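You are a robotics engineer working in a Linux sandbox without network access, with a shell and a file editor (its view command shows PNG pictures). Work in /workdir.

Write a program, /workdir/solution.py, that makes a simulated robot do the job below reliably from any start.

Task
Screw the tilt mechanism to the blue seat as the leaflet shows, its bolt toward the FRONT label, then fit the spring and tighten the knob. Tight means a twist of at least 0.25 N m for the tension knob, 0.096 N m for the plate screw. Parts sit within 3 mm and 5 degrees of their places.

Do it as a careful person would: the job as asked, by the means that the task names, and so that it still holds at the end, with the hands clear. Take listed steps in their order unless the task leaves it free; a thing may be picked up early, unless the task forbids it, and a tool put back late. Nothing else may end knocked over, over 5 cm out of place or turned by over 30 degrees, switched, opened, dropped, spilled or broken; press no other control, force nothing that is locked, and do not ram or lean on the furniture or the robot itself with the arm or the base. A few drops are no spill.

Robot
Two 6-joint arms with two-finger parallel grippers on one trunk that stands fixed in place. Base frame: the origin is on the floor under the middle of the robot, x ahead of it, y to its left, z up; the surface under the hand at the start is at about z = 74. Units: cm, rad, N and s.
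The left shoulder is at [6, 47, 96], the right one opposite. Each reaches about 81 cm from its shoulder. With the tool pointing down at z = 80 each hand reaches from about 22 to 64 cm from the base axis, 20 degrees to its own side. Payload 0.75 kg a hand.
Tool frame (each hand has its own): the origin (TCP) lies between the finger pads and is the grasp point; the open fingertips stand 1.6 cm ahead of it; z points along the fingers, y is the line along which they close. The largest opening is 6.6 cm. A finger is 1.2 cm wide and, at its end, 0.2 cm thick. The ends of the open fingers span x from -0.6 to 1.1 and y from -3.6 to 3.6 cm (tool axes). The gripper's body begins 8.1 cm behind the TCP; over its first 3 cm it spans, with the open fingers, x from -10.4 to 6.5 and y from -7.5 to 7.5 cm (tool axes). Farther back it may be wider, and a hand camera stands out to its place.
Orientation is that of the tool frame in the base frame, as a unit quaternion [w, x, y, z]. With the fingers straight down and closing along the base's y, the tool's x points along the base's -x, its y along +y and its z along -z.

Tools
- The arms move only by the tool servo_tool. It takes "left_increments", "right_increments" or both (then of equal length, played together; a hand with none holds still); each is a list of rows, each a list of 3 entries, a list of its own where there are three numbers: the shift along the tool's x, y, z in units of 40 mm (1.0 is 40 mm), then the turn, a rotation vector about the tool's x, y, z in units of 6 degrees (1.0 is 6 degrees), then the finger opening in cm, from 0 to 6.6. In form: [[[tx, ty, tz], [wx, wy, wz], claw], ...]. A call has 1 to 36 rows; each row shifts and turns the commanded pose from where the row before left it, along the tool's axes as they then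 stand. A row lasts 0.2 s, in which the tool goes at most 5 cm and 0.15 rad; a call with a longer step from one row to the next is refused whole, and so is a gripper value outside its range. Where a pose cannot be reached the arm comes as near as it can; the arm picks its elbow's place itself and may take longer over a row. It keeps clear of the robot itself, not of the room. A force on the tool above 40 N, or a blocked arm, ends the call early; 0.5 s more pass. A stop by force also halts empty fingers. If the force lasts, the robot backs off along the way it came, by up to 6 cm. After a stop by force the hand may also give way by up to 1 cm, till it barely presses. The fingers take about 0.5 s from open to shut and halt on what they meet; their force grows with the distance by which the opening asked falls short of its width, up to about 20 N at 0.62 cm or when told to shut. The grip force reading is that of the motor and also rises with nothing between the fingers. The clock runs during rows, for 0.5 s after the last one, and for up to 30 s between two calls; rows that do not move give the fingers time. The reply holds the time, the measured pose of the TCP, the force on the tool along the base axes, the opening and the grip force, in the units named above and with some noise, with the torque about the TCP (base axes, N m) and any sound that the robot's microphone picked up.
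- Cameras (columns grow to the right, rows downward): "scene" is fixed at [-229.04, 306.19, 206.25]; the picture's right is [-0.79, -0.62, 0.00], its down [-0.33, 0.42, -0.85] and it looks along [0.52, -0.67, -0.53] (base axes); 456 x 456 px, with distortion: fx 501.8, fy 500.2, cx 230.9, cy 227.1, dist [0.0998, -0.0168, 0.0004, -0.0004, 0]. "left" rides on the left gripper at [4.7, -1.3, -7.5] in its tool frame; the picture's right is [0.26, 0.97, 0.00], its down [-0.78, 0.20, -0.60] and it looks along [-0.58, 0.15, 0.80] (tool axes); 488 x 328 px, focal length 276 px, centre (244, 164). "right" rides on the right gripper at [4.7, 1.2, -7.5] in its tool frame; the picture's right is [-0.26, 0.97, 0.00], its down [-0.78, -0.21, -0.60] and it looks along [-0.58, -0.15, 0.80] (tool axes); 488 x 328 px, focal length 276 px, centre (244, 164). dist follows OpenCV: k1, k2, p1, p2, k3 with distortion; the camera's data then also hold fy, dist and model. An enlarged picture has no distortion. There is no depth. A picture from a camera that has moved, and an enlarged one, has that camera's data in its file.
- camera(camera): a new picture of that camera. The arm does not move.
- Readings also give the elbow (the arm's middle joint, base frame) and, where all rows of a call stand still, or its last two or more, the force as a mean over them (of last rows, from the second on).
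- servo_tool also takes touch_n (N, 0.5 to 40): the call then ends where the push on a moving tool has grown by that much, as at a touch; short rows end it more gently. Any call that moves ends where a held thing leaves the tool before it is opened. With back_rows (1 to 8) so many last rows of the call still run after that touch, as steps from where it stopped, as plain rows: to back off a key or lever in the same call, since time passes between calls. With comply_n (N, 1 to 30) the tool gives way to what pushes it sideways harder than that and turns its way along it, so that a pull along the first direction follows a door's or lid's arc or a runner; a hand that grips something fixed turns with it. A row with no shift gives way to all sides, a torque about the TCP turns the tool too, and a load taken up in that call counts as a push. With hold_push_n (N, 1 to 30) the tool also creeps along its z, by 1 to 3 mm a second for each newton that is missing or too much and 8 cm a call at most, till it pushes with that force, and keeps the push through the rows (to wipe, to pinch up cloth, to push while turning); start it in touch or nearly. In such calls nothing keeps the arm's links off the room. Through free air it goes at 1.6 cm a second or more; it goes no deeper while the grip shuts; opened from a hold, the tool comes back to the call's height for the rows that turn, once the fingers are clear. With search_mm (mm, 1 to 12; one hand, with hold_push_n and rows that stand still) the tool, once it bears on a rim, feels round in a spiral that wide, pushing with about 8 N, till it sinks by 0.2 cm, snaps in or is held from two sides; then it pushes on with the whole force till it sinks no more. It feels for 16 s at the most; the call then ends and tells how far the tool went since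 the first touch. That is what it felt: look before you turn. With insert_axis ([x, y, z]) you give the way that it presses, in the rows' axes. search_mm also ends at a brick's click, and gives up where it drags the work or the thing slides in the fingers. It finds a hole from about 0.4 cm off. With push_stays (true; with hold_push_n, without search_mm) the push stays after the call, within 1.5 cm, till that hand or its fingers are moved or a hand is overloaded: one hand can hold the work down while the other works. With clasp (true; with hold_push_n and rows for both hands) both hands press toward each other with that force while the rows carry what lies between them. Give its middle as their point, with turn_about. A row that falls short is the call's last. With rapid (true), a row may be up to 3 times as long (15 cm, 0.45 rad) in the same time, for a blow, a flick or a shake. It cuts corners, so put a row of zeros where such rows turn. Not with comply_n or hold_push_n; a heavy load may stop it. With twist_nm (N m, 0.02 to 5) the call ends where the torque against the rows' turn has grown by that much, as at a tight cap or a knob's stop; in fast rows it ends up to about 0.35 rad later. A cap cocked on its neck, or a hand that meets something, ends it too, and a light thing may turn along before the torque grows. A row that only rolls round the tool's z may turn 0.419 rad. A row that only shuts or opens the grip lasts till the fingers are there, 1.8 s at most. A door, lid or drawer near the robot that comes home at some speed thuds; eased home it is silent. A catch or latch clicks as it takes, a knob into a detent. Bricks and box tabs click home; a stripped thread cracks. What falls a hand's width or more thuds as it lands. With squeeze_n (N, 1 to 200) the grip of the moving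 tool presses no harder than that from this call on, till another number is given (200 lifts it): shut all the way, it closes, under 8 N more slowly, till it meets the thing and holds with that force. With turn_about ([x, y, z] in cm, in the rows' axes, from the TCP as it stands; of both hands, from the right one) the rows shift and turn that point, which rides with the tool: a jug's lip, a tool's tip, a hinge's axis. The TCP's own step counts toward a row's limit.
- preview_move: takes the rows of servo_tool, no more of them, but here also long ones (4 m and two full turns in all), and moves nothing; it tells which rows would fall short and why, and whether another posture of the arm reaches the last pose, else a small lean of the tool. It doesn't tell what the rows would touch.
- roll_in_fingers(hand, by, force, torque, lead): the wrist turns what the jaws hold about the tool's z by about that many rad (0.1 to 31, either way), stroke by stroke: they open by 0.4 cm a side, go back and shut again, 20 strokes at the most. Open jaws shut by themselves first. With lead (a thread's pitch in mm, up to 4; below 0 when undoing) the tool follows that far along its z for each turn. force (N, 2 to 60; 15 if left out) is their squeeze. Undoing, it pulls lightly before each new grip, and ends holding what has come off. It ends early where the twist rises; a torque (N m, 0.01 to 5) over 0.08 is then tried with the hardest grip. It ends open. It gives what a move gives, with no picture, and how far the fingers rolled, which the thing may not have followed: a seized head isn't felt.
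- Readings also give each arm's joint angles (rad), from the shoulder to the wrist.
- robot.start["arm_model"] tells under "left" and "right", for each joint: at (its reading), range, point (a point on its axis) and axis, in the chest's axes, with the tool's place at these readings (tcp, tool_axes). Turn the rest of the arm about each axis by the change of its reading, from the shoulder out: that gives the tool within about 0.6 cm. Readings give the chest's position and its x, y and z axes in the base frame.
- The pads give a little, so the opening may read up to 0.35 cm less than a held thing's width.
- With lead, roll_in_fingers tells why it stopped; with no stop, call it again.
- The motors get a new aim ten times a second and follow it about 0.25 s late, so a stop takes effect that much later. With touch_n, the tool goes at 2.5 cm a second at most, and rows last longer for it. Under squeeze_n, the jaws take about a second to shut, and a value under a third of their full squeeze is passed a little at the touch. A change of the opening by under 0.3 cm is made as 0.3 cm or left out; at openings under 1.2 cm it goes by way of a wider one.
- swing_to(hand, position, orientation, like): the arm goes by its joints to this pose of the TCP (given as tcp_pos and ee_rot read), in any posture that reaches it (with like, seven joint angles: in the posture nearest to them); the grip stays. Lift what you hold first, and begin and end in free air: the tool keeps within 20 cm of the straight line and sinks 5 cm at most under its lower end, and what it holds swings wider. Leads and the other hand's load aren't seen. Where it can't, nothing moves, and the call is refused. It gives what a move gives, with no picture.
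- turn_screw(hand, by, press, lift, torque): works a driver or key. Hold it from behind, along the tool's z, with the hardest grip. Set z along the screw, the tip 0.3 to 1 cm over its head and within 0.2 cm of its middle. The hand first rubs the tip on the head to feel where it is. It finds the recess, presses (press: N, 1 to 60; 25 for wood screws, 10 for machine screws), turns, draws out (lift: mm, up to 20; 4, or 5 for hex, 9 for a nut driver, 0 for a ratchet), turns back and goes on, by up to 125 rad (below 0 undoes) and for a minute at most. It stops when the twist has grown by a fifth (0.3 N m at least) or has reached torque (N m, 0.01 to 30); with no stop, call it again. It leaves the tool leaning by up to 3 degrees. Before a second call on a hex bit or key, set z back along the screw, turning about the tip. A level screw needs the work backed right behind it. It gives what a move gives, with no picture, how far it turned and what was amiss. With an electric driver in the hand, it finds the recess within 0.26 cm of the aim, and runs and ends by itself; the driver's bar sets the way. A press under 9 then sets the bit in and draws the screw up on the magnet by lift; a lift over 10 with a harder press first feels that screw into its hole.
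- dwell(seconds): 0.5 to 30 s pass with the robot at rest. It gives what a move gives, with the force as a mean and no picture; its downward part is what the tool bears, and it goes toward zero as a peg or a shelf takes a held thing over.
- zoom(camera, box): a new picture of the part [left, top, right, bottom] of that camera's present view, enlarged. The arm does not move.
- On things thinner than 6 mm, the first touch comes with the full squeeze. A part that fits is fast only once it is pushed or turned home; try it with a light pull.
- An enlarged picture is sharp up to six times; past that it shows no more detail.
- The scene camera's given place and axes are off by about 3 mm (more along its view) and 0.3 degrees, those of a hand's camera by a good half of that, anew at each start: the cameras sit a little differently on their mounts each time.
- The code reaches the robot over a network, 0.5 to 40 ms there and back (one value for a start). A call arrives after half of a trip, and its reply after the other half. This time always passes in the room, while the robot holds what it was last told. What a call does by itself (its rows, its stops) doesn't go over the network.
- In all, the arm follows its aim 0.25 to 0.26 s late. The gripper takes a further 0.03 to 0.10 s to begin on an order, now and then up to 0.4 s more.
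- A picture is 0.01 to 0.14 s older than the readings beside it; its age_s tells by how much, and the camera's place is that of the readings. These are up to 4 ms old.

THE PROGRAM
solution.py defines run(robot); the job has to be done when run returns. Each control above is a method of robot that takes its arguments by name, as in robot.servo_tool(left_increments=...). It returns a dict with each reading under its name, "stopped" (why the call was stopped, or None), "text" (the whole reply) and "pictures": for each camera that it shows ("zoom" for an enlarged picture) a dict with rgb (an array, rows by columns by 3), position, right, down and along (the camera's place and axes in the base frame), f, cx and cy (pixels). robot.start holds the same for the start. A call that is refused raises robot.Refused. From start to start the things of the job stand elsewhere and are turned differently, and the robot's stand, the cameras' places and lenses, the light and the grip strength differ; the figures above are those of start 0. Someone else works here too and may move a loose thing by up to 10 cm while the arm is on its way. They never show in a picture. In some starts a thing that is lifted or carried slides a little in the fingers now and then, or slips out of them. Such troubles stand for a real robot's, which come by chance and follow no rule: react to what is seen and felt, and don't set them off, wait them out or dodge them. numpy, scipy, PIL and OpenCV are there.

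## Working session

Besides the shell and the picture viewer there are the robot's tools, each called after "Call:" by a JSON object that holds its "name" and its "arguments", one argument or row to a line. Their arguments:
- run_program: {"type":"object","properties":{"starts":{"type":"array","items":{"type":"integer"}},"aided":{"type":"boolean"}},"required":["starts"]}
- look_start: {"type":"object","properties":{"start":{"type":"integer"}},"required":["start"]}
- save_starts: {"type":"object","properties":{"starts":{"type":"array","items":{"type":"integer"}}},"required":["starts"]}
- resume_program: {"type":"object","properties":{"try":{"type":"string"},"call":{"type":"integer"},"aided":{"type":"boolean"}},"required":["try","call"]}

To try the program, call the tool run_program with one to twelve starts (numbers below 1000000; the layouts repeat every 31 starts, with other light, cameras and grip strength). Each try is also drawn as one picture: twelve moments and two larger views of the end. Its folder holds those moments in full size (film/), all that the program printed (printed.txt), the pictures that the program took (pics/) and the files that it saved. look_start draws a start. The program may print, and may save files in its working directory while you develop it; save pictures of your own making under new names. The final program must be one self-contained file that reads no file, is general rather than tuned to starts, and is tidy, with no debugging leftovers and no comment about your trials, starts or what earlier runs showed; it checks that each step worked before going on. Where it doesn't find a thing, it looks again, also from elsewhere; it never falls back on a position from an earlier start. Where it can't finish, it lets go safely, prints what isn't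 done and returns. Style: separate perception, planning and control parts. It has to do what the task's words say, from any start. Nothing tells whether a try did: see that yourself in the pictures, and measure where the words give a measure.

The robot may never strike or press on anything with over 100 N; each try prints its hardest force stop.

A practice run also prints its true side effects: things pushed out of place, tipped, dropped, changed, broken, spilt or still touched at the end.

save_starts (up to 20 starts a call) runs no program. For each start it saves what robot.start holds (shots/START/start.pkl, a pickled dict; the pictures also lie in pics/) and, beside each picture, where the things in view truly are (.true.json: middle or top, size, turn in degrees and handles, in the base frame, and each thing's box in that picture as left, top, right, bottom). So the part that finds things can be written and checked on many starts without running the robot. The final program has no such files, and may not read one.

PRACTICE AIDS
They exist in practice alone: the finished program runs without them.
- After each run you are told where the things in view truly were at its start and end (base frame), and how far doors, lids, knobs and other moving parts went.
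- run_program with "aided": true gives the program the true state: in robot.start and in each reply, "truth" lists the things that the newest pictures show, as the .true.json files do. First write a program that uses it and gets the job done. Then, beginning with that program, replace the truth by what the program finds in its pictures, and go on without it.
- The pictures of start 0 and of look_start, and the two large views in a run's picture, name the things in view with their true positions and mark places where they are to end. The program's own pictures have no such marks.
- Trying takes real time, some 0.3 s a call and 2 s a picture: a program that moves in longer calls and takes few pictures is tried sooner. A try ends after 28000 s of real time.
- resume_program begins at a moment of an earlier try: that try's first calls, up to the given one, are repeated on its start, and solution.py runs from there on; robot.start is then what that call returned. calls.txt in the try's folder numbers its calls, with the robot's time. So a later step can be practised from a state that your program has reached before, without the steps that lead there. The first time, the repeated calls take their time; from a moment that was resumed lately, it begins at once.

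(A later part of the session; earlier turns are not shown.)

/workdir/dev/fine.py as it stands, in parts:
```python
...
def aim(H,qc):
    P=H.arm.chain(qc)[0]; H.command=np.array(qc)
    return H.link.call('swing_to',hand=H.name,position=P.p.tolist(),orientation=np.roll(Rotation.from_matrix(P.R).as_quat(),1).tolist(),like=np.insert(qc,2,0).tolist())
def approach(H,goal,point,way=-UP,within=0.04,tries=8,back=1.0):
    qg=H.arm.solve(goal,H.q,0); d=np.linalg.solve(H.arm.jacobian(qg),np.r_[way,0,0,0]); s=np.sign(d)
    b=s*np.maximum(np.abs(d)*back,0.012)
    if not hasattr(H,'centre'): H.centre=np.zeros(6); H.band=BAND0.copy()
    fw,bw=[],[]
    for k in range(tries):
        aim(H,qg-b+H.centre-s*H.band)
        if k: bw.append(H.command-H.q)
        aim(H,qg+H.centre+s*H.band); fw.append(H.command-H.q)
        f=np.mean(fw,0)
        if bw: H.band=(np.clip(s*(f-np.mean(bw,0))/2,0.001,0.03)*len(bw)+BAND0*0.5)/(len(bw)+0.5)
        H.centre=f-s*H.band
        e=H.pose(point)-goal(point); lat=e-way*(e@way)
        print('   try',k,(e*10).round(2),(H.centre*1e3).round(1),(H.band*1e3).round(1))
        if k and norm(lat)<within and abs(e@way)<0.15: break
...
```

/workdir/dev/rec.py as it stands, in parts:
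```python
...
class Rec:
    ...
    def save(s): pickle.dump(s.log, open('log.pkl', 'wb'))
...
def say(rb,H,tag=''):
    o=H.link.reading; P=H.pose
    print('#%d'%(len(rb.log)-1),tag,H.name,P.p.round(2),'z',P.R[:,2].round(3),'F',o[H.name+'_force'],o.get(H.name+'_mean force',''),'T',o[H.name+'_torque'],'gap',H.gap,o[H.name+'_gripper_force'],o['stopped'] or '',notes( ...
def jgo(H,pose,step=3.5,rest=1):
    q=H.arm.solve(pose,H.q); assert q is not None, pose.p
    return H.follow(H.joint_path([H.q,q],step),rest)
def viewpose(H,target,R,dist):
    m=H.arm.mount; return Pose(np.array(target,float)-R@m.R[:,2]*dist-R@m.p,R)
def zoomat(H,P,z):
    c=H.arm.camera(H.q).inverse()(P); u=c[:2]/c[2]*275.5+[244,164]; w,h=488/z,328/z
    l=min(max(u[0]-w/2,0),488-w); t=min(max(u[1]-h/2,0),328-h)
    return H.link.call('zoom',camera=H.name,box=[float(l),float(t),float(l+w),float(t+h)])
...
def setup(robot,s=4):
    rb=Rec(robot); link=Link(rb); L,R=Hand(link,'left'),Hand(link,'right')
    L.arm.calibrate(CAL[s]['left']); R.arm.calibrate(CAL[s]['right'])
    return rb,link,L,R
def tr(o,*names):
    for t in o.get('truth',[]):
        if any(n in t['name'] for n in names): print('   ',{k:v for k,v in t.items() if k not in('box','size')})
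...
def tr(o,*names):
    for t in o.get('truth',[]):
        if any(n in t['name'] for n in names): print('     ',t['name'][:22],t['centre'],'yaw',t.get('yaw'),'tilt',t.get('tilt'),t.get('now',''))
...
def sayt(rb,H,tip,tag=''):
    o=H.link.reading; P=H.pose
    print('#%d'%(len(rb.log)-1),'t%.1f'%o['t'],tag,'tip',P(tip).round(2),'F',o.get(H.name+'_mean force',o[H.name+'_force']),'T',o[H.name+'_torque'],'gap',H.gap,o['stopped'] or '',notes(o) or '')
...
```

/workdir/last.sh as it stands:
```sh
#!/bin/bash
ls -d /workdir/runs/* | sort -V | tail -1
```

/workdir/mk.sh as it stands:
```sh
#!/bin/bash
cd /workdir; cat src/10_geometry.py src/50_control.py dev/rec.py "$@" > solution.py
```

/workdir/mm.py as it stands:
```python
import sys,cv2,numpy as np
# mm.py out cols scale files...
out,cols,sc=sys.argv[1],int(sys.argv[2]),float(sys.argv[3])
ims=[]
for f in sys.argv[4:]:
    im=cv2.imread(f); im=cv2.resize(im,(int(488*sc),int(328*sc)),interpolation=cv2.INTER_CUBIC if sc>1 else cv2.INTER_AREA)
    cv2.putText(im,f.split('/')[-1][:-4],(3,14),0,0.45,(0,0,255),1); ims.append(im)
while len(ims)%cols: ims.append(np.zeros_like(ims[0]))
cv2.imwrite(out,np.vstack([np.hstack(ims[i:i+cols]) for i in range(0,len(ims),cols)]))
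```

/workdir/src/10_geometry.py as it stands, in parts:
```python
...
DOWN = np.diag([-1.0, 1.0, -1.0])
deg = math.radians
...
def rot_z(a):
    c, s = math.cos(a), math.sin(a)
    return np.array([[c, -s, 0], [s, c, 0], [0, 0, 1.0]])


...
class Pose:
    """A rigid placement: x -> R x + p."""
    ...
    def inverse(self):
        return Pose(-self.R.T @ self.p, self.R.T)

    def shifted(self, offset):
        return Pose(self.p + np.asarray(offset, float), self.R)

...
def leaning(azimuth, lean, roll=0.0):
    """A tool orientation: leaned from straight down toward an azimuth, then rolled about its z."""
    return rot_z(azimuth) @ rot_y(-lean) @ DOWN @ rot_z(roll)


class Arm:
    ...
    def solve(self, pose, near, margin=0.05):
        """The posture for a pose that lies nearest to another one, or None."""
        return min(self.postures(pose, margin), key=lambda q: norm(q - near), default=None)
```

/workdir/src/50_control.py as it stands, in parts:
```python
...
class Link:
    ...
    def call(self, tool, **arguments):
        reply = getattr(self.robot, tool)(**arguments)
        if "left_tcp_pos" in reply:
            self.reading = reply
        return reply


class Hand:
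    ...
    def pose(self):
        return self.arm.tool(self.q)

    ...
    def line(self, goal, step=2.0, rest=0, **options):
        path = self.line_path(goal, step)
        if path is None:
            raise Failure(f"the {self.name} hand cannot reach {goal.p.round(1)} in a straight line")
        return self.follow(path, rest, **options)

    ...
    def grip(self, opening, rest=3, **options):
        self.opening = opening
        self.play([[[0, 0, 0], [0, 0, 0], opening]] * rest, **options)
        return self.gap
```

```bash
cd /workdir; cut -c1-170 $(./last.sh)/printed.txt; python mm.py m1.png 4 0.7 $(./last.sh)/pics/*zoom*.png
```

```text
   try 0 [-3.72 -1.53 -3.06] [-2.2 -2.6 -5.7  3.  -6.7 -7.1] [3.3 8.  6.  5.  3.5 2. ]
   try 1 [-2.15 -2.46 -2.57] [-2.3 -4.3 -7.2 10.2 -8.1 -8.3] [3.1 8.2 7.2 3.7 3.3 2. ]
   try 2 [-1.06 -0.23 -1.09] [-1.2 -6.5 -7.5 10.3 -6.1 -5.8] [2.8 8.1 7.6 4.6 2.9 3.1]
   try 3 [-0.81 -0.06 -0.46] [-1.6 -6.1 -8.  10.5 -6.7 -5.3] [3.3 8.  7.3 4.1 3.5 3. ]
   try 4 [-0.4  -0.67 -0.38] [-0.7 -6.5 -8.3 10.4 -5.9 -3.6] [3.  8.6 7.1 4.4 2.8 4.2]
   try 5 [-0.62 -0.5  -0.43] [-0.2 -6.9 -8.2 10.9 -5.1 -3.3] [2.5 9.1 7.  4.4 2.  4.6]
   try 6 [ 0.16 -0.29 -0.12] [-0.1 -7.  -8.1 11.3 -4.8 -3.1] [2.1 9.3 6.9 4.3 1.5 4.7]
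       hover [([25.5, -28.5, 76.2], 7, -89.0)] [-34.9]
#18 t137.5 dz 0.20 tip [ 25.89 -28.3   77.21] F [-0.14, 0.13, -1.54] T [-0.06, 0.0, 0.05] gap 4.16  
#20 t139.2 dz 0.00 tip [ 25.85 -28.24  77.07] F [0.14, -0.12, -1.57] T [0.05, 0.0, 0.09] gap 4.16  
#22 t141.0 dz -0.15 tip [ 25.99 -28.14  77.01] F [0.23, -0.39, 1.57] T [-0.02, 0.08, 0.12] gap 4.16  
#24 t142.7 dz -0.30 tip [ 26.09 -28.07  76.94] F [-0.11, -0.67, 1.75] T [0.08, 0.07, 0.06] gap 4.16  
       seated [([25.6, -28.4, 76.2], 3, -109.0)] [-100.8]
#27 t145.0 press 2 tip [ 26.06 -28.07  76.93] F [-0.25, -0.53, 4.34] T [-0.05, 0.02, 0.01] gap 4.16  
       pressed [([25.6, -28.4, 76.2], 1, -10.0)] [-365.8]
#30 t146.7 eased tip [ 25.98 -28.09  76.93] F [-0.06, -0.06, 3.18] T [0.04, -0.09, -0.01] gap 4.16  
#31 t147.5 up 0.00 tip [ 25.9  -28.19  76.99] F [-0.4, 0.9, -6.1] T [0.03, 0.01, 0.02] gap 4.16  
#32 t148.2 up 0.10 tip [ 25.94 -28.24  77.01] F [0.3, 0.2, -5.6] T [-0.02, -0.01, -0.06] gap 4.16  
#33 t148.9 up 0.25 tip [ 25.91 -28.3   77.16] F [0.0, -0.2, -6.1] T [-0.1, -0.03, -0.09] gap 4.16  
#34 t149.7 up 0.50 tip [ 25.94 -28.33  77.44] F [0.1, 0.9, -6.7] T [-0.05, -0.01, -0.1] gap 4.16  
#35 t150.4 up 0.90 tip [ 25.84 -28.3   77.86] F [0.7, -0.1, -5.3] T [-0.03, -0.03, -0.07] gap 4.16  
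       lifted [([25.6, -28.4, 76.2], 0, -15.0)] [-726.1]
   try 0 [ 0.32 -0.35 -0.01] [ 1.4 -6.4 -8.7 12.7 -3.3  1.4] [2.1 9.3 6.9 4.3 1.5 4.7]
   try 1 [-0.22 -0.01 -0.32] [ 0.6 -6.8 -7.9 12.1 -5.5 -1. ] [1.8 9.5 6.2 4.4 1.8 4.8]
#42 t155.3 dz 0.20 tip [ 25.85 -28.24  77.3 ] F [0.41, -0.36, -1.38] T [0.01, 0.0, 0.11] gap 4.16  
#44 t157.0 dz 0.00 tip [ 25.95 -28.13  77.09] F [0.12, 0.26, -0.66] T [0.04, 0.0, 0.0] gap 4.16  
#46 t158.8 dz -0.15 tip [ 25.96 -28.09  77.01] F [0.96, -0.11, 0.89] T [-0.06, -0.04, 0.05] gap 4.16  
#48 t160.5 dz -0.30 tip [ 25.99 -28.05  77.02] F [0.41, -0.06, 1.93] T [-0.01, 0.01, 0.05] gap 4.16  
       seated [([25.5, -28.4, 76.2], 3, -16.0)] [-743.3]
#51 t162.8 press 4 tip [ 26.06 -28.01  77.  ] F [1.01, -0.11, 5.1] T [0.02, -0.01, 0.06] gap 4.16  
       pressed [([25.6, -28.4, 76.2], 1, 55.0)] [-1068.5]
#54 t164.5 eased tip [ 25.85 -28.13  76.93] F [0.52, 0.4, 0.43] T [0.09, -0.07, 0.01] gap 4.16  
#55 t165.3 up 0.00 tip [ 25.77 -28.25  76.99] F [0.1, -0.5, -5.5] T [0.05, 0.0, -0.01] gap 4.16  
#56 t166.0 up 0.10 tip [ 25.86 -28.3   77.11] F [0.4, 0.4, -5.6] T [0.0, -0.05, -0.07] gap 4.16  
#57 t166.7 up 0.25 tip [ 25.92 -28.33  77.21] F [0.5, 0.0, -5.7] T [-0.09, -0.03, -0.02] gap 4.16  
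#58 t167.5 up 0.50 tip [ 25.98 -28.27  77.46] F [-0.3, 1.0, -6.6] T [-0.03, -0.03, -0.08] gap 4.16  
#59 t168.2 up 0.90 tip [ 25.99 -28.27  77.89] F [0.6, 0.5, -4.9] T [-0.05, -0.02, -0.09] gap 4.16  
       lifted [([25.4, -28.6, 76.2], 8, -146.0)] [-1305.3]
   try 0 [ 0.48 -0.01 -0.08] [ 0.3 -8.7 -6.4 12.9 -5.   1.6] [1.8 9.5 6.2 4.4 1.8 4.8]
   try 1 [-0.11  0.74 -0.68] [-0.7 -8.6 -8.6  9.3 -5.4  2.9] [4.6 6.5 7.  4.1 3.8 1.3]
   try 2 [-0.89  0.01 -0.18] [-0.4 -8.3 -9.4  9.  -5.1  2.4] [3.5 7.7 6.5 3.8 2.4 1.4]
   try 3 [-0.57 -0.28  0.66] [ 0.  -8.  -8.7 10.5 -4.5  0.9] [2.4 8.5 6.5 3.9 1.4 2.7]
   try 4 [-0.52 -0.52  0.45] [-0.1 -7.6 -8.7 10.7 -4.4  0.3] [2.4 8.6 6.9 4.9 1.4 3.9]
   try 5 [-0.52 -0.39  0.14] [-0.4 -7.4 -8.6 11.  -5.2 -1. ] [2.2 9.2 6.7 4.9 1.2 4.2]
   try 6 [ 0.33  0.12 -0.16] [-0.5 -7.4 -8.8 10.7 -5.1 -0.3] [2.3 9.2 6.8 5.  1.2 4.2]
#76 t180.9 dz 0.20 tip [ 25.88 -28.33  77.29] F [0.08, -0.35, -1.56] T [0.02, 0.02, 0.11] gap 4.16  
#78 t182.6 dz 0.00 tip [ 25.88 -28.28  77.12] F [0.27, -0.72, -1.33] T [0.01, 0.04, 0.08] gap 4.16  
#80 t184.4 dz -0.15 tip [ 25.91 -28.26  76.96] F [0.05, -0.8, -1.19] T [0.0, -0.01, 0.09] gap 4.16  
#82 t186.1 dz -0.30 tip [ 25.96 -28.2   76.96] F [0.41, -0.68, 0.4] T [0.02, -0.01, 0.04] gap 4.16  
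       seated [([25.5, -28.5, 76.2], 4, -146.0)] [-1304.9]
#85 t188.4 press 6 tip [ 25.92 -28.11  76.93] F [0.24, 0.28, 7.36] T [-0.06, -0.05, 0.05] gap 4.16  
       pressed [([25.4, -28.5, 76.2], 0, 37.0)] [-1847.0]
#88 t190.2 eased tip [ 25.91 -28.14  76.92] F [-0.54, -0.17, 1.89] T [0.05, -0.15, 0.04] gap 4.16  
#89 t190.9 up 0.00 tip [ 25.89 -28.25  76.96] F [0.6, -0.1, -5.3] T [0.02, -0.01, -0.03] gap 4.16  
#90 t191.6 up 0.10 tip [ 25.93 -28.28  77.06] F [0.3, -0.2, -5.0] T [-0.04, -0.03, -0.05] gap 4.16  
#91 t192.4 up 0.25 tip [ 25.91 -28.33  77.17] F [-0.2, 0.6, -5.0] T [-0.03, 0.0, -0.15] gap 4.16  
#92 t193.1 up 0.50 tip [ 25.88 -28.33  77.43] F [0.5, 0.5, -5.7] T [-0.07, -0.05, -0.14] gap 4.16  
#93 t193.8 up 0.90 tip [ 25.95 -28.36  77.83] F [0.9, 0.4, -5.3] T [-0.02, -0.03, -0.1] gap 4.16  
       lifted [([25.4, -28.5, 76.2], 0, 82.0)] [-2161.1]
   try 0 [-0.25 -0.52 -0.25] [-1.2 -6.4 -8.9 13.5 -6.2 -1.7] [2.3 9.2 6.8 5.  1.2 4.2]
   try 1 [1.09 1.22 0.46] [-0.2 -8.2 -8.1 11.2 -5.1  0.2] [3.4 7.9 6.8 4.2 3.3 1.3]
   try 2 [-0.13 -0.1  -0.2 ] [-0.3 -7.9 -8.8 10.5 -5.3 -0. ] [2.9 8.3 6.8 4.2 2.3 1.7]
#102 t200.3 dz 0.20 tip [ 25.88 -28.27  77.34] F [0.08, -0.37, -1.42] T [0.03, -0.01, 0.1] gap 4.16  
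#104 t202.0 dz 0.00 tip [ 25.94 -28.28  77.14] F [-0.07, -0.06, -1.48] T [0.01, 0.0, 0.08] gap 4.16  
#106 t203.7 dz -0.15 tip [ 25.87 -28.22  76.96] F [-0.22, -0.19, -1.22] T [0.04, 0.03, 0.09] gap 4.16  
#108 t205.5 dz -0.30 tip [ 25.94 -28.17  76.95] F [-0.1, -0.08, 0.11] T [0.05, 0.02, 0.07] gap 4.16  
       seated [([25.5, -28.5, 76.2], 2, 81.0)] [-2161.2]
#111 t207.7 press 8 tip [ 25.93 -28.16  76.93] F [1.32, -0.35, 10.18] T [0.08, -0.08, 0.07] gap 4.16  
       pressed [([25.5, -28.5, 76.2], 0, 119.0)] [-2851.6]
#114 t209.5 eased tip [ 25.92 -28.16  76.95] F [-0.65, 0.13, 1.53] T [-0.01, -0.02, 0.08] gap 4.16  
#115 t210.2 up 0.00 tip [ 25.85 -28.27  76.99] F [0.0, -1.1, -4.8] T [0.02, 0.01, -0.01] gap 4.16  
#116 t211.0 up 0.10 tip [ 25.98 -28.31  77.11] F [-0.1, 0.0, -5.5] T [0.03, 0.03, 0.04] gap 4.16  
#117 t211.7 up 0.25 tip [ 25.97 -28.29  77.2 ] F [0.3, 0.4, -5.5] T [-0.04, -0.01, -0.12] gap 4.16  
#118 t212.4 up 0.50 tip [ 25.97 -28.3   77.47] F [-0.1, 0.5, -5.2] T [-0.03, -0.03, -0.11] gap 4.16  
#119 t213.2 up 0.90 tip [ 25.99 -28.31  77.83] F [1.4, 0.2, -6.1] T [-0.04, -0.02, -0.09] gap 4.16  
       lifted [([25.5, -28.5, 76.2], 3, -168.0)] [-3127.6]
```

View /workdir/m1.png

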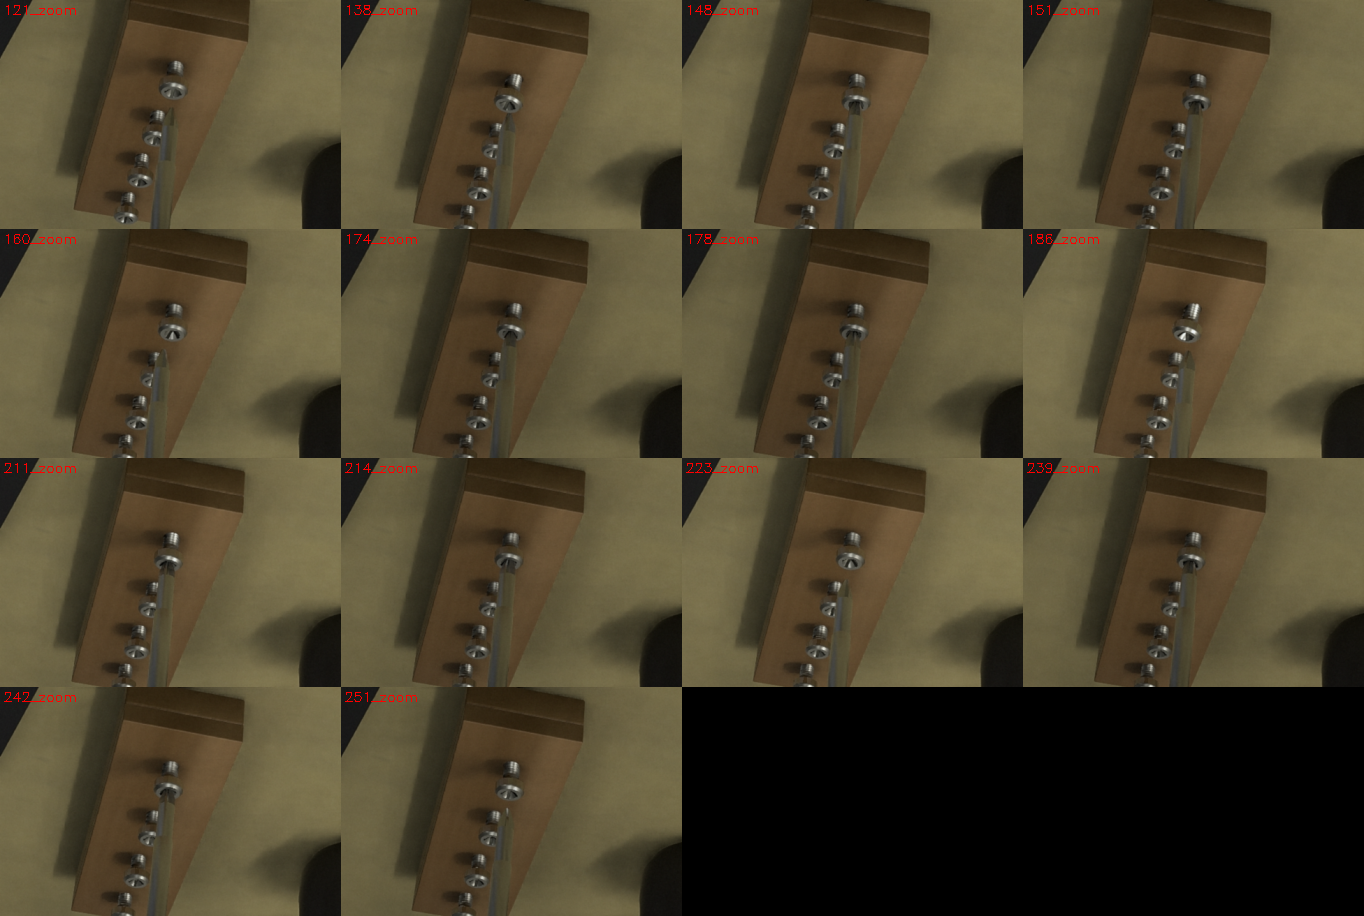

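```bash
cd /workdir; cat dev/e7.py | head -50; cat runs/015_start8/calls.txt | tail -5
```

```text
def run(robot):
    rb=Rec(robot); link=Link(rb); L,R=Hand(link,'left'),Hand(link,'right')
    try:
        jgo(L,Pose([30,30,108],DOWN))
        R.line(R.pose.shifted([-6,0,3]))
        jgo(R,Pose([38,-10,102],leaning(deg(50),deg(20)))); q0=R.q; P0=R.pose; print(q0)
        Z=[[0,0,0],[0,0,0],6.6]
        def show(name):
            d=P0.inverse()@R.pose
            print(name,((R.q-q0)*1000).round(0),(d.p*10).round(1),(log_rot(d.R)*1000).round(0),link.reading['t'])
        for i in range(6):
            link.call('servo_tool',right_increments=[[[0.2,0.2,0.2],[0,0,0],6.6]]*2+[[[-0.2,-0.2,-0.2],[0,0,0],6.6]]*2+[Z]*2); show('rep')
        for i in range(6):
            link.call('servo_tool',right_increments=[Z]*2); show('zero')
        for name,row in (('ty',[[0,0.0075,0],[0,0,0]]),('tx',[[0.0075,0,0],[0,0,0]]),('rz',[[0,0,0],[0,0,0.015]])):
            for i in range(20):
                o=link.call('servo_tool',right_increments=[row+[6.6],Z]); show(name)
    finally:
        rb.save()
48 61.3 s camera
49 61.3 s zoom
50 61.4 s zoom
51 61.4 s zoom
52 61.4 s zoom
```

```bash
cd /workdir; cat > dev/e16.py <<'EOF'
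def go(H,pose,n=2):
    q=H.arm.solve(pose,H.q); assert q is not None,pose.p
    off=getattr(H,'off',np.zeros(6))
    for k in range(n):
        aim(H,q+off)
        if k<n-1: off=off+(q-H.q)
def run(robot):
    rb,link,L,R=setup(robot,8)
    S=np.array([25.95,-28.289,77.15]); D=np.array([46.9,-41.25,0])
    try:
        Rd=rot_z(deg(-3))@DOWN
        go(R,Pose([40,-38,108],Rd),1)
        go(R,Pose(D+[0,0,101],Rd),3); say(rb,R)
        R.line(Pose(D+[0,0,92],Rd),1.5); go(R,Pose(D+[0,0,92],Rd),3); say(rb,R)
        R.grip(0,5); say(rb,R)
        P=R.pose; tip=P.inverse()(D+[0,0,74.6]); print(tip)
        R.line(P.shifted([0,0,10]),1.0); say(rb,R)
        Rd=rot_z(deg(30))@DOWN
        go(R,Pose(S+[0,0,5]-Rd@tip,Rd),1)
        go(L,viewpose(L,S+[0,0,2],leaning(deg(-80),deg(50)),26),1)
        go(R,Pose(S+[0,0,2]-Rd@tip,Rd),3); sayt(rb,R,tip)
        o=zoomat(L,S+[0,0,1.5],4); tr(o,'screw')
        o=link.call('camera',camera='right')
    finally:
        rb.save()
EOF
./mk.sh dev/fine.py dev/e16.py
```

```text
(no output)
```

Call:
{"name": "resume_program", "arguments": {
  "try": "runs/015_start8",
  "call": 47,
  "aided": true
}}

```text
start 8: the program crashed; ended at 75 s after 12 calls; force stops 0; side effects: ty drivers power is still touched; picture: runs/030_start8/film.png
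truly, at the start (base frame, cm): blue typist seat middle [41.3, -1.5, 76.9], turned -93.0 degrees; tilt mechanism middle [46.1, 38.0, 78.9], turned -72.0 degrees; tension spring middle [37.7, -23.9, 76.0], turned -92.0 degrees; tension knob middle [37.1, -34.1, 76.4], turned 41.0 degrees; electric cross screwdriver middle [46.6, -41.3, 89.9], turned -93.0 degrees; way bar (green end pushed in: it drives in; red: o middle [46.1, -41.2, 84.8], slid to 0.5 (shut -0.5, open 0.5); cross screwdriver middle [47.0, -32.9, 84.1], turned -93.0 degrees; tool block middle [46.9, -37.0, 77.5], turned -93.0 degrees; screw block middle [26.6, -33.6, 75.0], turned -78.0 degrees; leaflet middle [77.0, 3.8, 87.3], turned -94.0 degrees
truly, at the end (base frame, cm): blue typist seat middle [41.3, -1.5, 76.9], turned -93.0 degrees; tilt mechanism middle [46.7, -1.9, 84.7], turned -93.0 degrees; tension spring middle [37.7, -23.9, 76.0], turned -92.0 degrees; tension knob middle [37.1, -34.1, 76.4], turned 41.0 degrees; plate screw middle [25.6, -28.4, 76.2], turned -78.0 degrees; plate screw middle [26.3, -31.8, 76.2], turned -78.0 degrees; plate screw middle [27.0, -35.3, 76.2], turned -78.0 degrees; plate screw middle [27.7, -38.7, 76.2], turned -78.0 degrees; electric cross screwdriver middle [25.4, -28.4, 96.8], turned -60.0 degrees; way bar (green end pushed in: it drives in; red: o middle [24.9, -28.8, 91.7], slid to 0.5 (shut -0.5, open 0.5); electric cross screwdriver shaft middle [25.3, -28.6, 86.4], turned to -0.1 degrees (shut 0.0, open 360.0); screw block middle [26.6, -33.6, 75.0], turned -78.0 degrees; cross screwdriver middle [47.0, -32.9, 84.1], turned -93.0 degrees; tool block middle [46.8, -37.0, 77.5], turned -93.0 degrees; leaflet middle [77.0, 3.8, 87.3], turned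 -94.0 degrees
truly, parts that move: way bar (green end pushed in: it drives in; red: o slides from -5 (shut) to 5 (open) mm: 5 at the start, 5 to 5 on the way, 5 at the end; electric cross screwdriver shaft turns from 0 (shut) to 360 (open) degrees: 0 at the start, -0.1 to 0 on the way, -0.1 at the end
#4  right [ 47.09 -41.24 100.89] z [ 0.002  0.005 -1.   ] F [-1.7, -0.2, -2.0]  T [-0.02, -0.1, 0.02] gap 6.59 0.0  
#8  right [ 46.79 -41.15  91.77] z [-0.009  0.002 -1.   ] F [0.6, -0.5, 0.3]  T [-0.05, 0.0, -0.01] gap 6.59 0.0  
#9  right [ 46.79 -41.14  91.76] z [-0.009  0.003 -1.   ] F [1.0, 0.2, 2.1] [1.61, 0.21, 1.41] T [-0.01, 0.03, 0.0] gap 4.16 22.3  
[-0.27  -0.139 17.157]
#10  right [ 46.55 -41.14 101.74] z [-0.009  0.003 -1.   ] F [1.2, 0.6, -4.7]  T [0.0, -0.07, 0.02] gap 4.16 22.5  
Traceback (most recent call last):
  File "solution.py", line 441, in run
    go(L,viewpose(L,S+[0,0,2],leaning(deg(-80),deg(50)),26),1)
    ~~^^^^^^^^^^^^^^^^^^^^^^^^^^^^^^^^^^^^^^^^^^^^^^^^^^^^^^^^
  File "solution.py", line 426, in go
    aim(H,q+off)
    ~~~^^^^^^^^^
  File "solution.py", line 401, in aim
    return H.link.call('swing_to',hand=H.name,position=P.p.tolist(),orientation=np.roll(Rotation.from_matrix(P.R).as_quat(),1).tolist(),like=np.insert(qc,2,0).tolist())
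           ~~~~~~~~~~~^^^^^^^^^^^^^^^^^^^^^^^^^^^^^^^^^^^^^^^^^^^^^^^^^^^^^^^^^^^^^^^^^^^^^^^^^^^^^^^^^^^^^^^^^^^^^^^^^^^^^^^^^^^^^^^^^^^^^^^^^^^^^^^^^^^^^^^^^^^^^^^^^^
  File "solution.py", line 209, in call
    reply = getattr(self.robot, tool)(**arguments)
  File "solution.py", line 347, in f
    o = getattr(s._r, name)(**kw); s.log.append((name, kw, o)); return o
Refused: it found no way there; nothing moved
```

```bash
cd /workdir; tail -3 $(./last.sh)/calls.txt; python mm.py m1.png 2 1.4 $(ls $(./last.sh)/pics/*.png | tail -2)
```

```text
56 71.0 s servo_tool
57 73.6 s servo_tool
58 75.0 s swing_tols: cannot access '/workdir/runs/030_start8/pics/*.png': No such file or directory
Traceback (most recent call last):
  File "/workdir/mm.py", line 9, in <module>
    cv2.imwrite(out,np.vstack([np.hstack(ims[i:i+cols]) for i in range(0,len(ims),cols)]))
                    ~~~~~~~~~^^^^^^^^^^^^^^^^^^^^^^^^^^^^^^^^^^^^^^^^^^^^^^^^^^^^^^^^^^^^
ValueError: need at least one array to concatenate
```

View /workdir/m1.png

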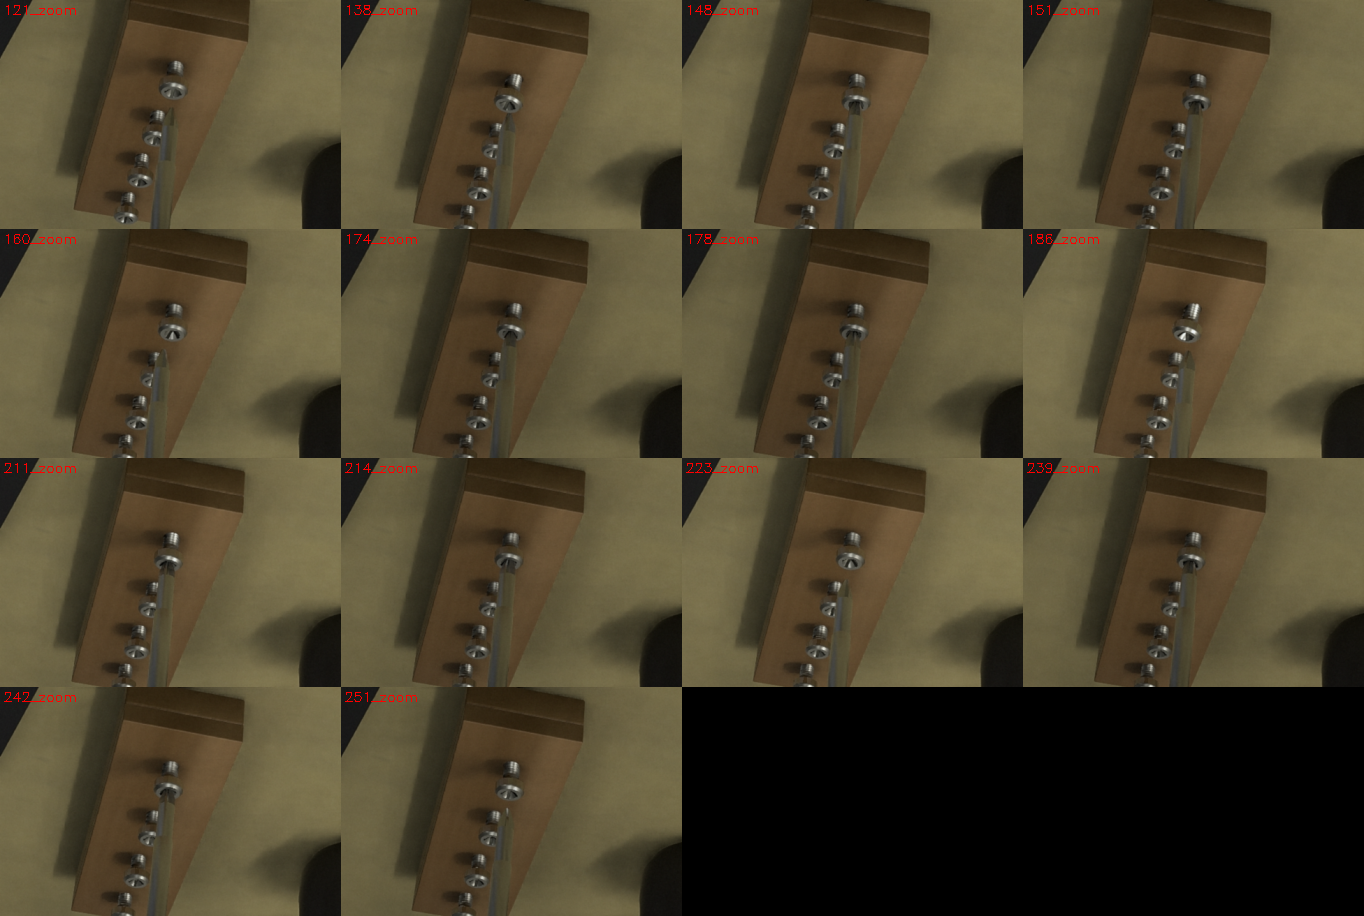

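```bash
cd /workdir; cat > dev/e17.py <<'EOF'
def go(H,pose,n=2):
    q=H.arm.solve(pose,H.q); assert q is not None,pose.p
    off=getattr(H,'off',np.zeros(6))
    for k in range(n):
        aim(H,q+off)
        if k<n-1: off=off+(q-H.q)
def run(robot):
    rb,link,L,R=setup(robot,8); R.opening=0
    S=np.array([25.95,-28.289,77.15]); tip=np.array([-0.27,-0.139,17.157])
    try:
        Rd=rot_z(deg(30))@DOWN
        L.line(L.pose.shifted([0,0,6]))
        jgo(L,viewpose(L,S+[0,0,2],leaning(deg(-85),deg(35)),27))
        go(R,Pose(S+[0,0,1]-Rd@tip,Rd),3); sayt(rb,R,tip)
        o=zoomat(L,S+[0,0,1],5); tr(o,'screw')
        o=zoomat(R,S+[0,0,1],3)
        for press in (5,8):
            o=link.call('turn_screw',hand='right',by=6,press=press,lift=15); sayt(rb,R,tip); print(o['text'][-400:])
            o=zoomat(L,S+[0,0,1],5); tr(o,'plate screw','shaft')
            go(R,Pose(S+[0,0,0.6]-Rd@tip,Rd),3)
    finally:
        rb.save()
EOF
./mk.sh dev/fine.py dev/e17.py
```

```text
(no output)
```

Call:
{"name": "resume_program", "arguments": {
  "try": "runs/030_start8",
  "call": 58,
  "aided": true
}}

```text
start 8: the program ran to its end; ended at 160 s after 17 calls; force stops 0; side effects: ty drivers power is still touched; picture: runs/031_start8/film.png
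truly, at the start (base frame, cm): blue typist seat middle [41.3, -1.5, 76.9], turned -93.0 degrees; tilt mechanism middle [46.1, 38.0, 78.9], turned -72.0 degrees; tension spring middle [37.7, -23.9, 76.0], turned -92.0 degrees; tension knob middle [37.1, -34.1, 76.4], turned 41.0 degrees; electric cross screwdriver middle [46.6, -41.3, 89.9], turned -93.0 degrees; way bar (green end pushed in: it drives in; red: o middle [46.1, -41.2, 84.8], slid to 0.5 (shut -0.5, open 0.5); cross screwdriver middle [47.0, -32.9, 84.1], turned -93.0 degrees; tool block middle [46.9, -37.0, 77.5], turned -93.0 degrees; screw block middle [26.6, -33.6, 75.0], turned -78.0 degrees; leaflet middle [77.0, 3.8, 87.3], turned -94.0 degrees
truly, at the end (base frame, cm): blue typist seat middle [41.3, -1.5, 76.9], turned -93.0 degrees; tilt mechanism middle [46.7, -1.9, 84.7], turned -93.0 degrees; tension spring middle [37.7, -23.9, 76.0], turned -92.0 degrees; tension knob middle [37.1, -34.1, 76.4], turned 41.0 degrees; plate screw middle [25.0, -28.6, 76.2], turned 142.0 degrees; plate screw middle [25.8, -32.0, 76.2], turned -76.0 degrees; plate screw middle [26.7, -35.4, 76.2], turned -76.0 degrees; plate screw middle [27.5, -38.8, 76.2], turned -76.0 degrees; electric cross screwdriver middle [25.4, -28.3, 92.9], turned -60.0 degrees; way bar (green end pushed in: it drives in; red: o middle [25.1, -28.5, 87.9], slid to 0.5 (shut -0.5, open 0.5); electric cross screwdriver shaft middle [25.7, -28.2, 82.6], turned to -301.0 degrees (shut 0.0, open 360.0); screw block middle [26.2, -33.7, 75.0], turned -76.0 degrees; cross screwdriver middle [47.0, -32.9, 84.1], turned -93.0 degrees; tool block middle [46.8, -37.0, 77.5], turned -93.0 degrees
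truly, parts that move: way bar (green end pushed in: it drives in; red: o slides from -5 (shut) to 5 (open) mm: 5 at the start, 5 to 5 on the way, 5 at the end; electric cross screwdriver shaft turns from 0 (shut) to 360 (open) degrees: 0 at the start, -301 to 0 on the way, -301 at the end
#5 t81.3  tip [ 25.91 -28.31  77.89] F [0.1, 1.5, -3.3] T [-0.03, 0.04, 0.01] gap 4.16  
      plate screw [25.6, -28.4, 76.2] yaw -78.0 tilt 0 
      plate screw [26.3, -31.8, 76.2] yaw -78.0 tilt 0 
      plate screw [27.0, -35.3, 76.2] yaw -78.0 tilt 0 
      plate screw [27.7, -38.7, 76.2] yaw -78.0 tilt 0 
      electric cross screwdr [25.4, -28.3, 93.2] yaw -59.0 tilt 1 
      electric cross screwdr [25.6, -28.2, 82.8] yaw None tilt None -0.1
      screw block [26.6, -33.6, 75.0] yaw -78.0 tilt 0 
      cross screwdriver [47.0, -32.9, 84.1] yaw -93.0 tilt 1 
#8 t118.7  tip [ 24.86 -29.24  79.62] F [0.46, 0.57, -5.16] T [0.01, -0.07, -0.02] gap 4.16  ['turned: 0.0']
right_force: [0.5, 0.3, -5.7]
right_mean force: [0.46, 0.57, -5.16]
right_torque: [0.01, -0.07, -0.02]
right_finger_gap: 4.16
right_gripper_force: 22.0
right_joint angles: [0.625, -0.469, 0.0, 2.353, 0.094, 1.145, 0.044]
right_elbow: [-0.71, -51.8, 125.52]
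chest position: [-0.01, -0.01, 96.0]
chest axes: [[1.0, 0.0, 0.0], [0.0, 1.0, 0.0], [0.0, 0.0, 1.0]]
head pan, tilt: [0.185, 1.026]
turned: 0.0
      plate screw [25.3, -28.7, 76.2] yaw 157.0 tilt 9 
      plate screw [26.1, -32.0, 76.2] yaw -77.0 tilt 0 
      plate screw [26.8, -35.4, 76.2] yaw -77.0 tilt 0 
      plate screw [27.6, -38.8, 76.2] yaw -77.0 tilt 0 
      electric cross screwdr [24.3, -29.9, 84.5] yaw None tilt None -237.1
#13 t157.5  tip [ 25.37 -29.02  78.83] F [0.33, 0.18, -5.13] T [0.05, -0.02, 0.0] gap 4.16  ['turned: 0.0']
62]
right_force: [0.8, 0.6, -4.5]
right_mean force: [0.33, 0.18, -5.13]
right_torque: [0.05, -0.02, 0.0]
right_finger_gap: 4.16
right_gripper_force: 21.6
right_joint angles: [0.632, -0.475, 0.0, 2.389, 0.089, 1.086, 0.059]
right_elbow: [-0.8, -52.0, 125.4]
chest position: [-0.01, -0.01, 96.0]
chest axes: [[1.0, 0.0, 0.0], [0.0, 1.0, 0.0], [0.0, 0.0, 1.0]]
head pan, tilt: [0.185, 1.026]
turned: 0.0
      plate screw [24.9, -28.6, 76.2] yaw 142.0 tilt 8 
      plate screw [25.8, -32.0, 76.2] yaw -76.0 tilt 0 
      plate screw [26.7, -35.4, 76.2] yaw -76.0 tilt 0 
      plate screw [27.5, -38.8, 76.2] yaw -76.0 tilt 0 
      electric cross screwdr [24.8, -29.7, 83.7] yaw None tilt None -301.0
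```

```bash
cd /workdir; tail -3 $(./last.sh)/calls.txt; rm m1.png; python mm.py m1.png 2 1.0 $(ls $(./last.sh)/pics/*.png | tail -4)
```

```text
73 158.5 s swing_to
74 159.3 s swing_to
75 160.0 s swing_to
```

View /workdir/m1.png

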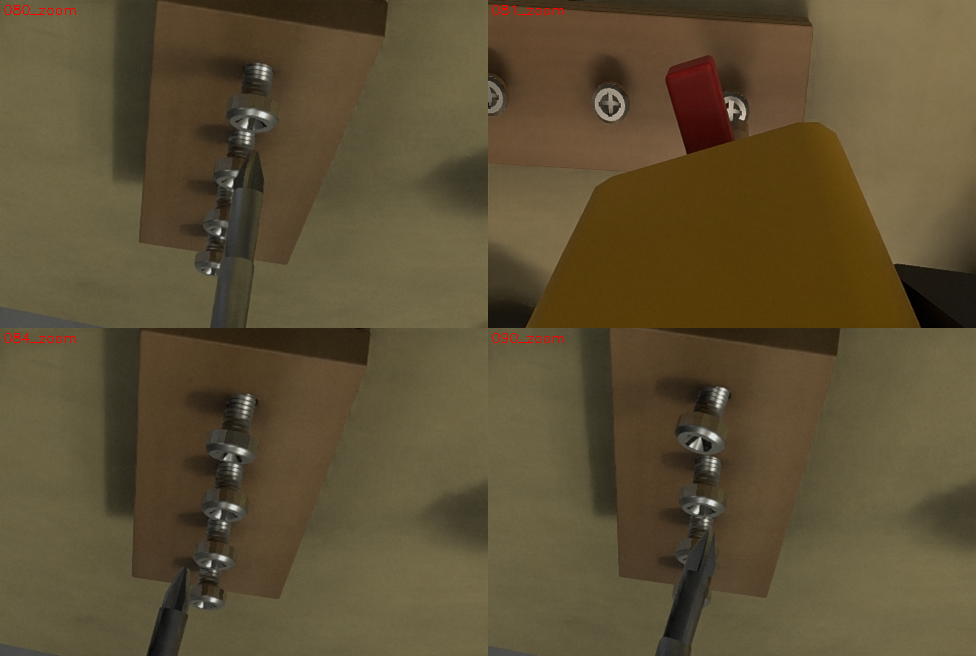

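```bash
cd /workdir; cat > dev/e18.py <<'EOF'
def run(robot):
    rb,link,L,R=setup(robot,8)
    try:
        T=np.array([77,3.8,88])
        L.line(L.pose.shifted([0,0,8]))
        jgo(L,viewpose(L,T,leaning(deg(-10),deg(35)),42))
        o=link.call('camera',camera='left')
        o=zoomat(L,T+[0,9,0],2.5);o=zoomat(L,T+[0,-9,0],2.5)
    finally:
        rb.save()
EOF
./mk.sh dev/fine.py dev/e18.py
```

```text
(no output)
```

Call:
{"name": "resume_program", "arguments": {
  "try": "runs/015_start8",
  "call": 47,
  "aided": true
}}

```text
start 8: the program ran to its end; ended at 66 s after 5 calls; force stops 0; side effects: none; picture: runs/032_start8/film.png
truly, at the start (base frame, cm): blue typist seat middle [41.3, -1.5, 76.9], turned -93.0 degrees; tilt mechanism middle [46.1, 38.0, 78.9], turned -72.0 degrees; tension spring middle [37.7, -23.9, 76.0], turned -92.0 degrees; tension knob middle [37.1, -34.1, 76.4], turned 41.0 degrees; electric cross screwdriver middle [46.6, -41.3, 89.9], turned -93.0 degrees; way bar (green end pushed in: it drives in; red: o middle [46.1, -41.2, 84.8], slid to 0.5 (shut -0.5, open 0.5); cross screwdriver middle [47.0, -32.9, 84.1], turned -93.0 degrees; tool block middle [46.9, -37.0, 77.5], turned -93.0 degrees; screw block middle [26.6, -33.6, 75.0], turned -78.0 degrees; leaflet middle [77.0, 3.8, 87.3], turned -94.0 degrees
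truly, at the end (base frame, cm): blue typist seat middle [41.3, -1.5, 76.9], turned -93.0 degrees; tilt mechanism middle [46.7, -1.9, 84.7], turned -93.0 degrees; tension spring middle [37.7, -23.9, 76.0], turned -92.0 degrees; tension knob middle [37.1, -34.1, 76.4], turned 41.0 degrees; leaflet middle [77.0, 3.8, 87.3], turned -94.0 degrees; cross screwdriver middle [47.0, -32.9, 84.1], turned -93.0 degrees; screw block middle [26.6, -33.6, 75.0], turned -78.0 degrees; electric cross screwdriver middle [46.6, -41.3, 89.9], turned -93.0 degrees
truly, parts that move: way bar (green end pushed in: it drives in; red: o slides from -5 (shut) to 5 (open) mm: 5 at the start, 5 to 5 on the way, 5 at the end; electric cross screwdriver shaft turns from 0 (shut) to 360 (open) degrees: 0 at the start, 0 to 0 on the way, 0 at the end
```

```bash
cd /workdir; rm m1.png; python mm.py m1.png 2 1.5 $(ls $(./last.sh)/pics/*.png | tail -3)
```

```text
(no output)
```

View /workdir/m1.png

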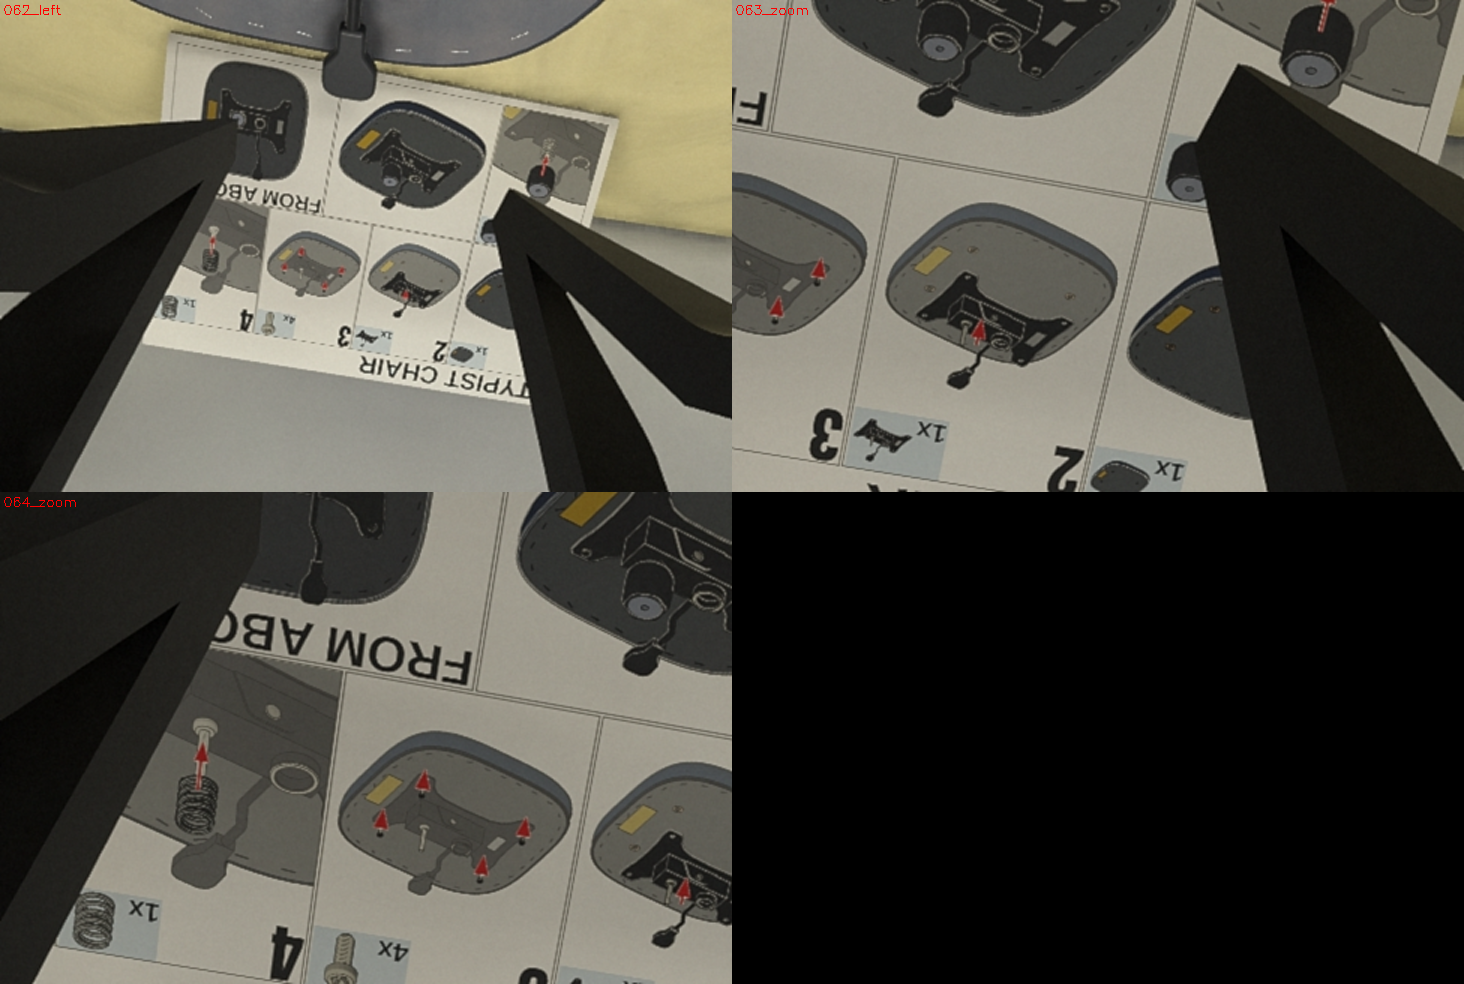

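```bash
cd /workdir; cat >> dev/fine.py <<'EOF'
def go(H,pose,n=2):
    q=H.arm.solve(pose,H.q); assert q is not None,pose.p
    off=getattr(H,'centre',np.zeros(6))
    for k in range(n):
        aim(H,q+off)
        if k<n-1: off=off+(q-H.q)
def quiet(*a,**k): pass
EOF
sed -i "s/^        print('   try'/        if VERB: print('   try'/" dev/fine.py; echo "VERB=False" >> dev/fine.py
cat > dev/e19.py <<'EOF'
def run(robot):
    rb,link,L,R=setup(robot,8)
    seat=Pose([41.6,-1.4,79.8],rot_z(deg(-93)))
    try:
        L.line(L.pose.shifted([0,0,8])); jgo(L,Pose([25,25,105],DOWN))
        for k,(a,b) in enumerate([(1,-1),(1,1)]):
            h=seat([10.5*a,7.5*b,0]); print(h)
            for az,ln in ((50,-25),(50,20)):
                try: jgo(R,viewpose(R,h,leaning(deg(az),deg(ln)),15))
                except AssertionError: continue
                zoomat(R,h,5)
        S=np.array([25.95,-28.289,77.15])
        Rd=rot_z(deg(12+90))@DOWN
        jgo(R,Pose(S+[0,0,12],Rd))
        R.grip(2.4)
        go(R,Pose(S+[0,0,3],Rd),2); link.call('camera',camera='right'); zoomat(R,S,3)
    finally:
        rb.save()
EOF
./mk.sh dev/fine.py dev/e19.py
```

```text
(no output)
```

Call:
{"name": "resume_program", "arguments": {
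  "try": "runs/015_start8",
  "call": 47,
  "aided": true
}}

```text
start 8: the program ran to its end; ended at 80 s after 14 calls; force stops 0; side effects: none; picture: runs/033_start8/film.png
truly, at the start (base frame, cm): blue typist seat middle [41.3, -1.5, 76.9], turned -93.0 degrees; tilt mechanism middle [46.1, 38.0, 78.9], turned -72.0 degrees; tension spring middle [37.7, -23.9, 76.0], turned -92.0 degrees; tension knob middle [37.1, -34.1, 76.4], turned 41.0 degrees; electric cross screwdriver middle [46.6, -41.3, 89.9], turned -93.0 degrees; way bar (green end pushed in: it drives in; red: o middle [46.1, -41.2, 84.8], slid to 0.5 (shut -0.5, open 0.5); cross screwdriver middle [47.0, -32.9, 84.1], turned -93.0 degrees; tool block middle [46.9, -37.0, 77.5], turned -93.0 degrees; screw block middle [26.6, -33.6, 75.0], turned -78.0 degrees; leaflet middle [77.0, 3.8, 87.3], turned -94.0 degrees
truly, at the end (base frame, cm): blue typist seat middle [41.3, -1.5, 76.9], turned -93.0 degrees; tilt mechanism middle [46.7, -1.9, 84.7], turned -93.0 degrees; tension spring middle [37.7, -23.9, 76.0], turned -92.0 degrees; tension knob middle [37.1, -34.1, 76.4], turned 41.0 degrees; plate screw middle [25.6, -28.4, 76.2], turned -78.0 degrees; plate screw middle [26.3, -31.8, 76.2], turned -78.0 degrees; plate screw middle [27.0, -35.3, 76.2], turned -78.0 degrees; plate screw middle [27.7, -38.7, 76.2], turned -78.0 degrees; screw block middle [26.6, -33.6, 75.0], turned -78.0 degrees; cross screwdriver middle [47.0, -32.9, 84.1], turned -93.0 degrees; tool block middle [46.9, -37.0, 77.5], turned -93.0 degrees; way bar (green end pushed in: it drives in; red: o middle [46.1, -41.2, 84.8], slid to 0.5 (shut -0.5, open 0.5); electric cross screwdriver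 shaft middle [46.6, -41.3, 79.5], turned to 0.0 degrees (shut 0.0, open 360.0); electric cross screwdriver middle [46.6, -41.3, 89.9], turned -93.0 degrees
truly, parts that move: way bar (green end pushed in: it drives in; red: o slides from -5 (shut) to 5 (open) mm: 5 at the start, 5 to 5 on the way, 5 at the end; electric cross screwdriver shaft turns from 0 (shut) to 360 (open) degrees: 0 at the start, 0 to 0 on the way, 0 at the end
[ 33.561 -11.493  79.8  ]
[ 48.54  -12.278  79.8  ]
```

```bash
cd /workdir; rm m1.png; tail -3 $(./last.sh)/calls.txt; python mm.py m1.png 3 1 $(ls $(./last.sh)/pics/*.png | tail -6)
```

```text
59 79.8 s swing_to
60 79.8 s camera
61 79.9 s zoom
```

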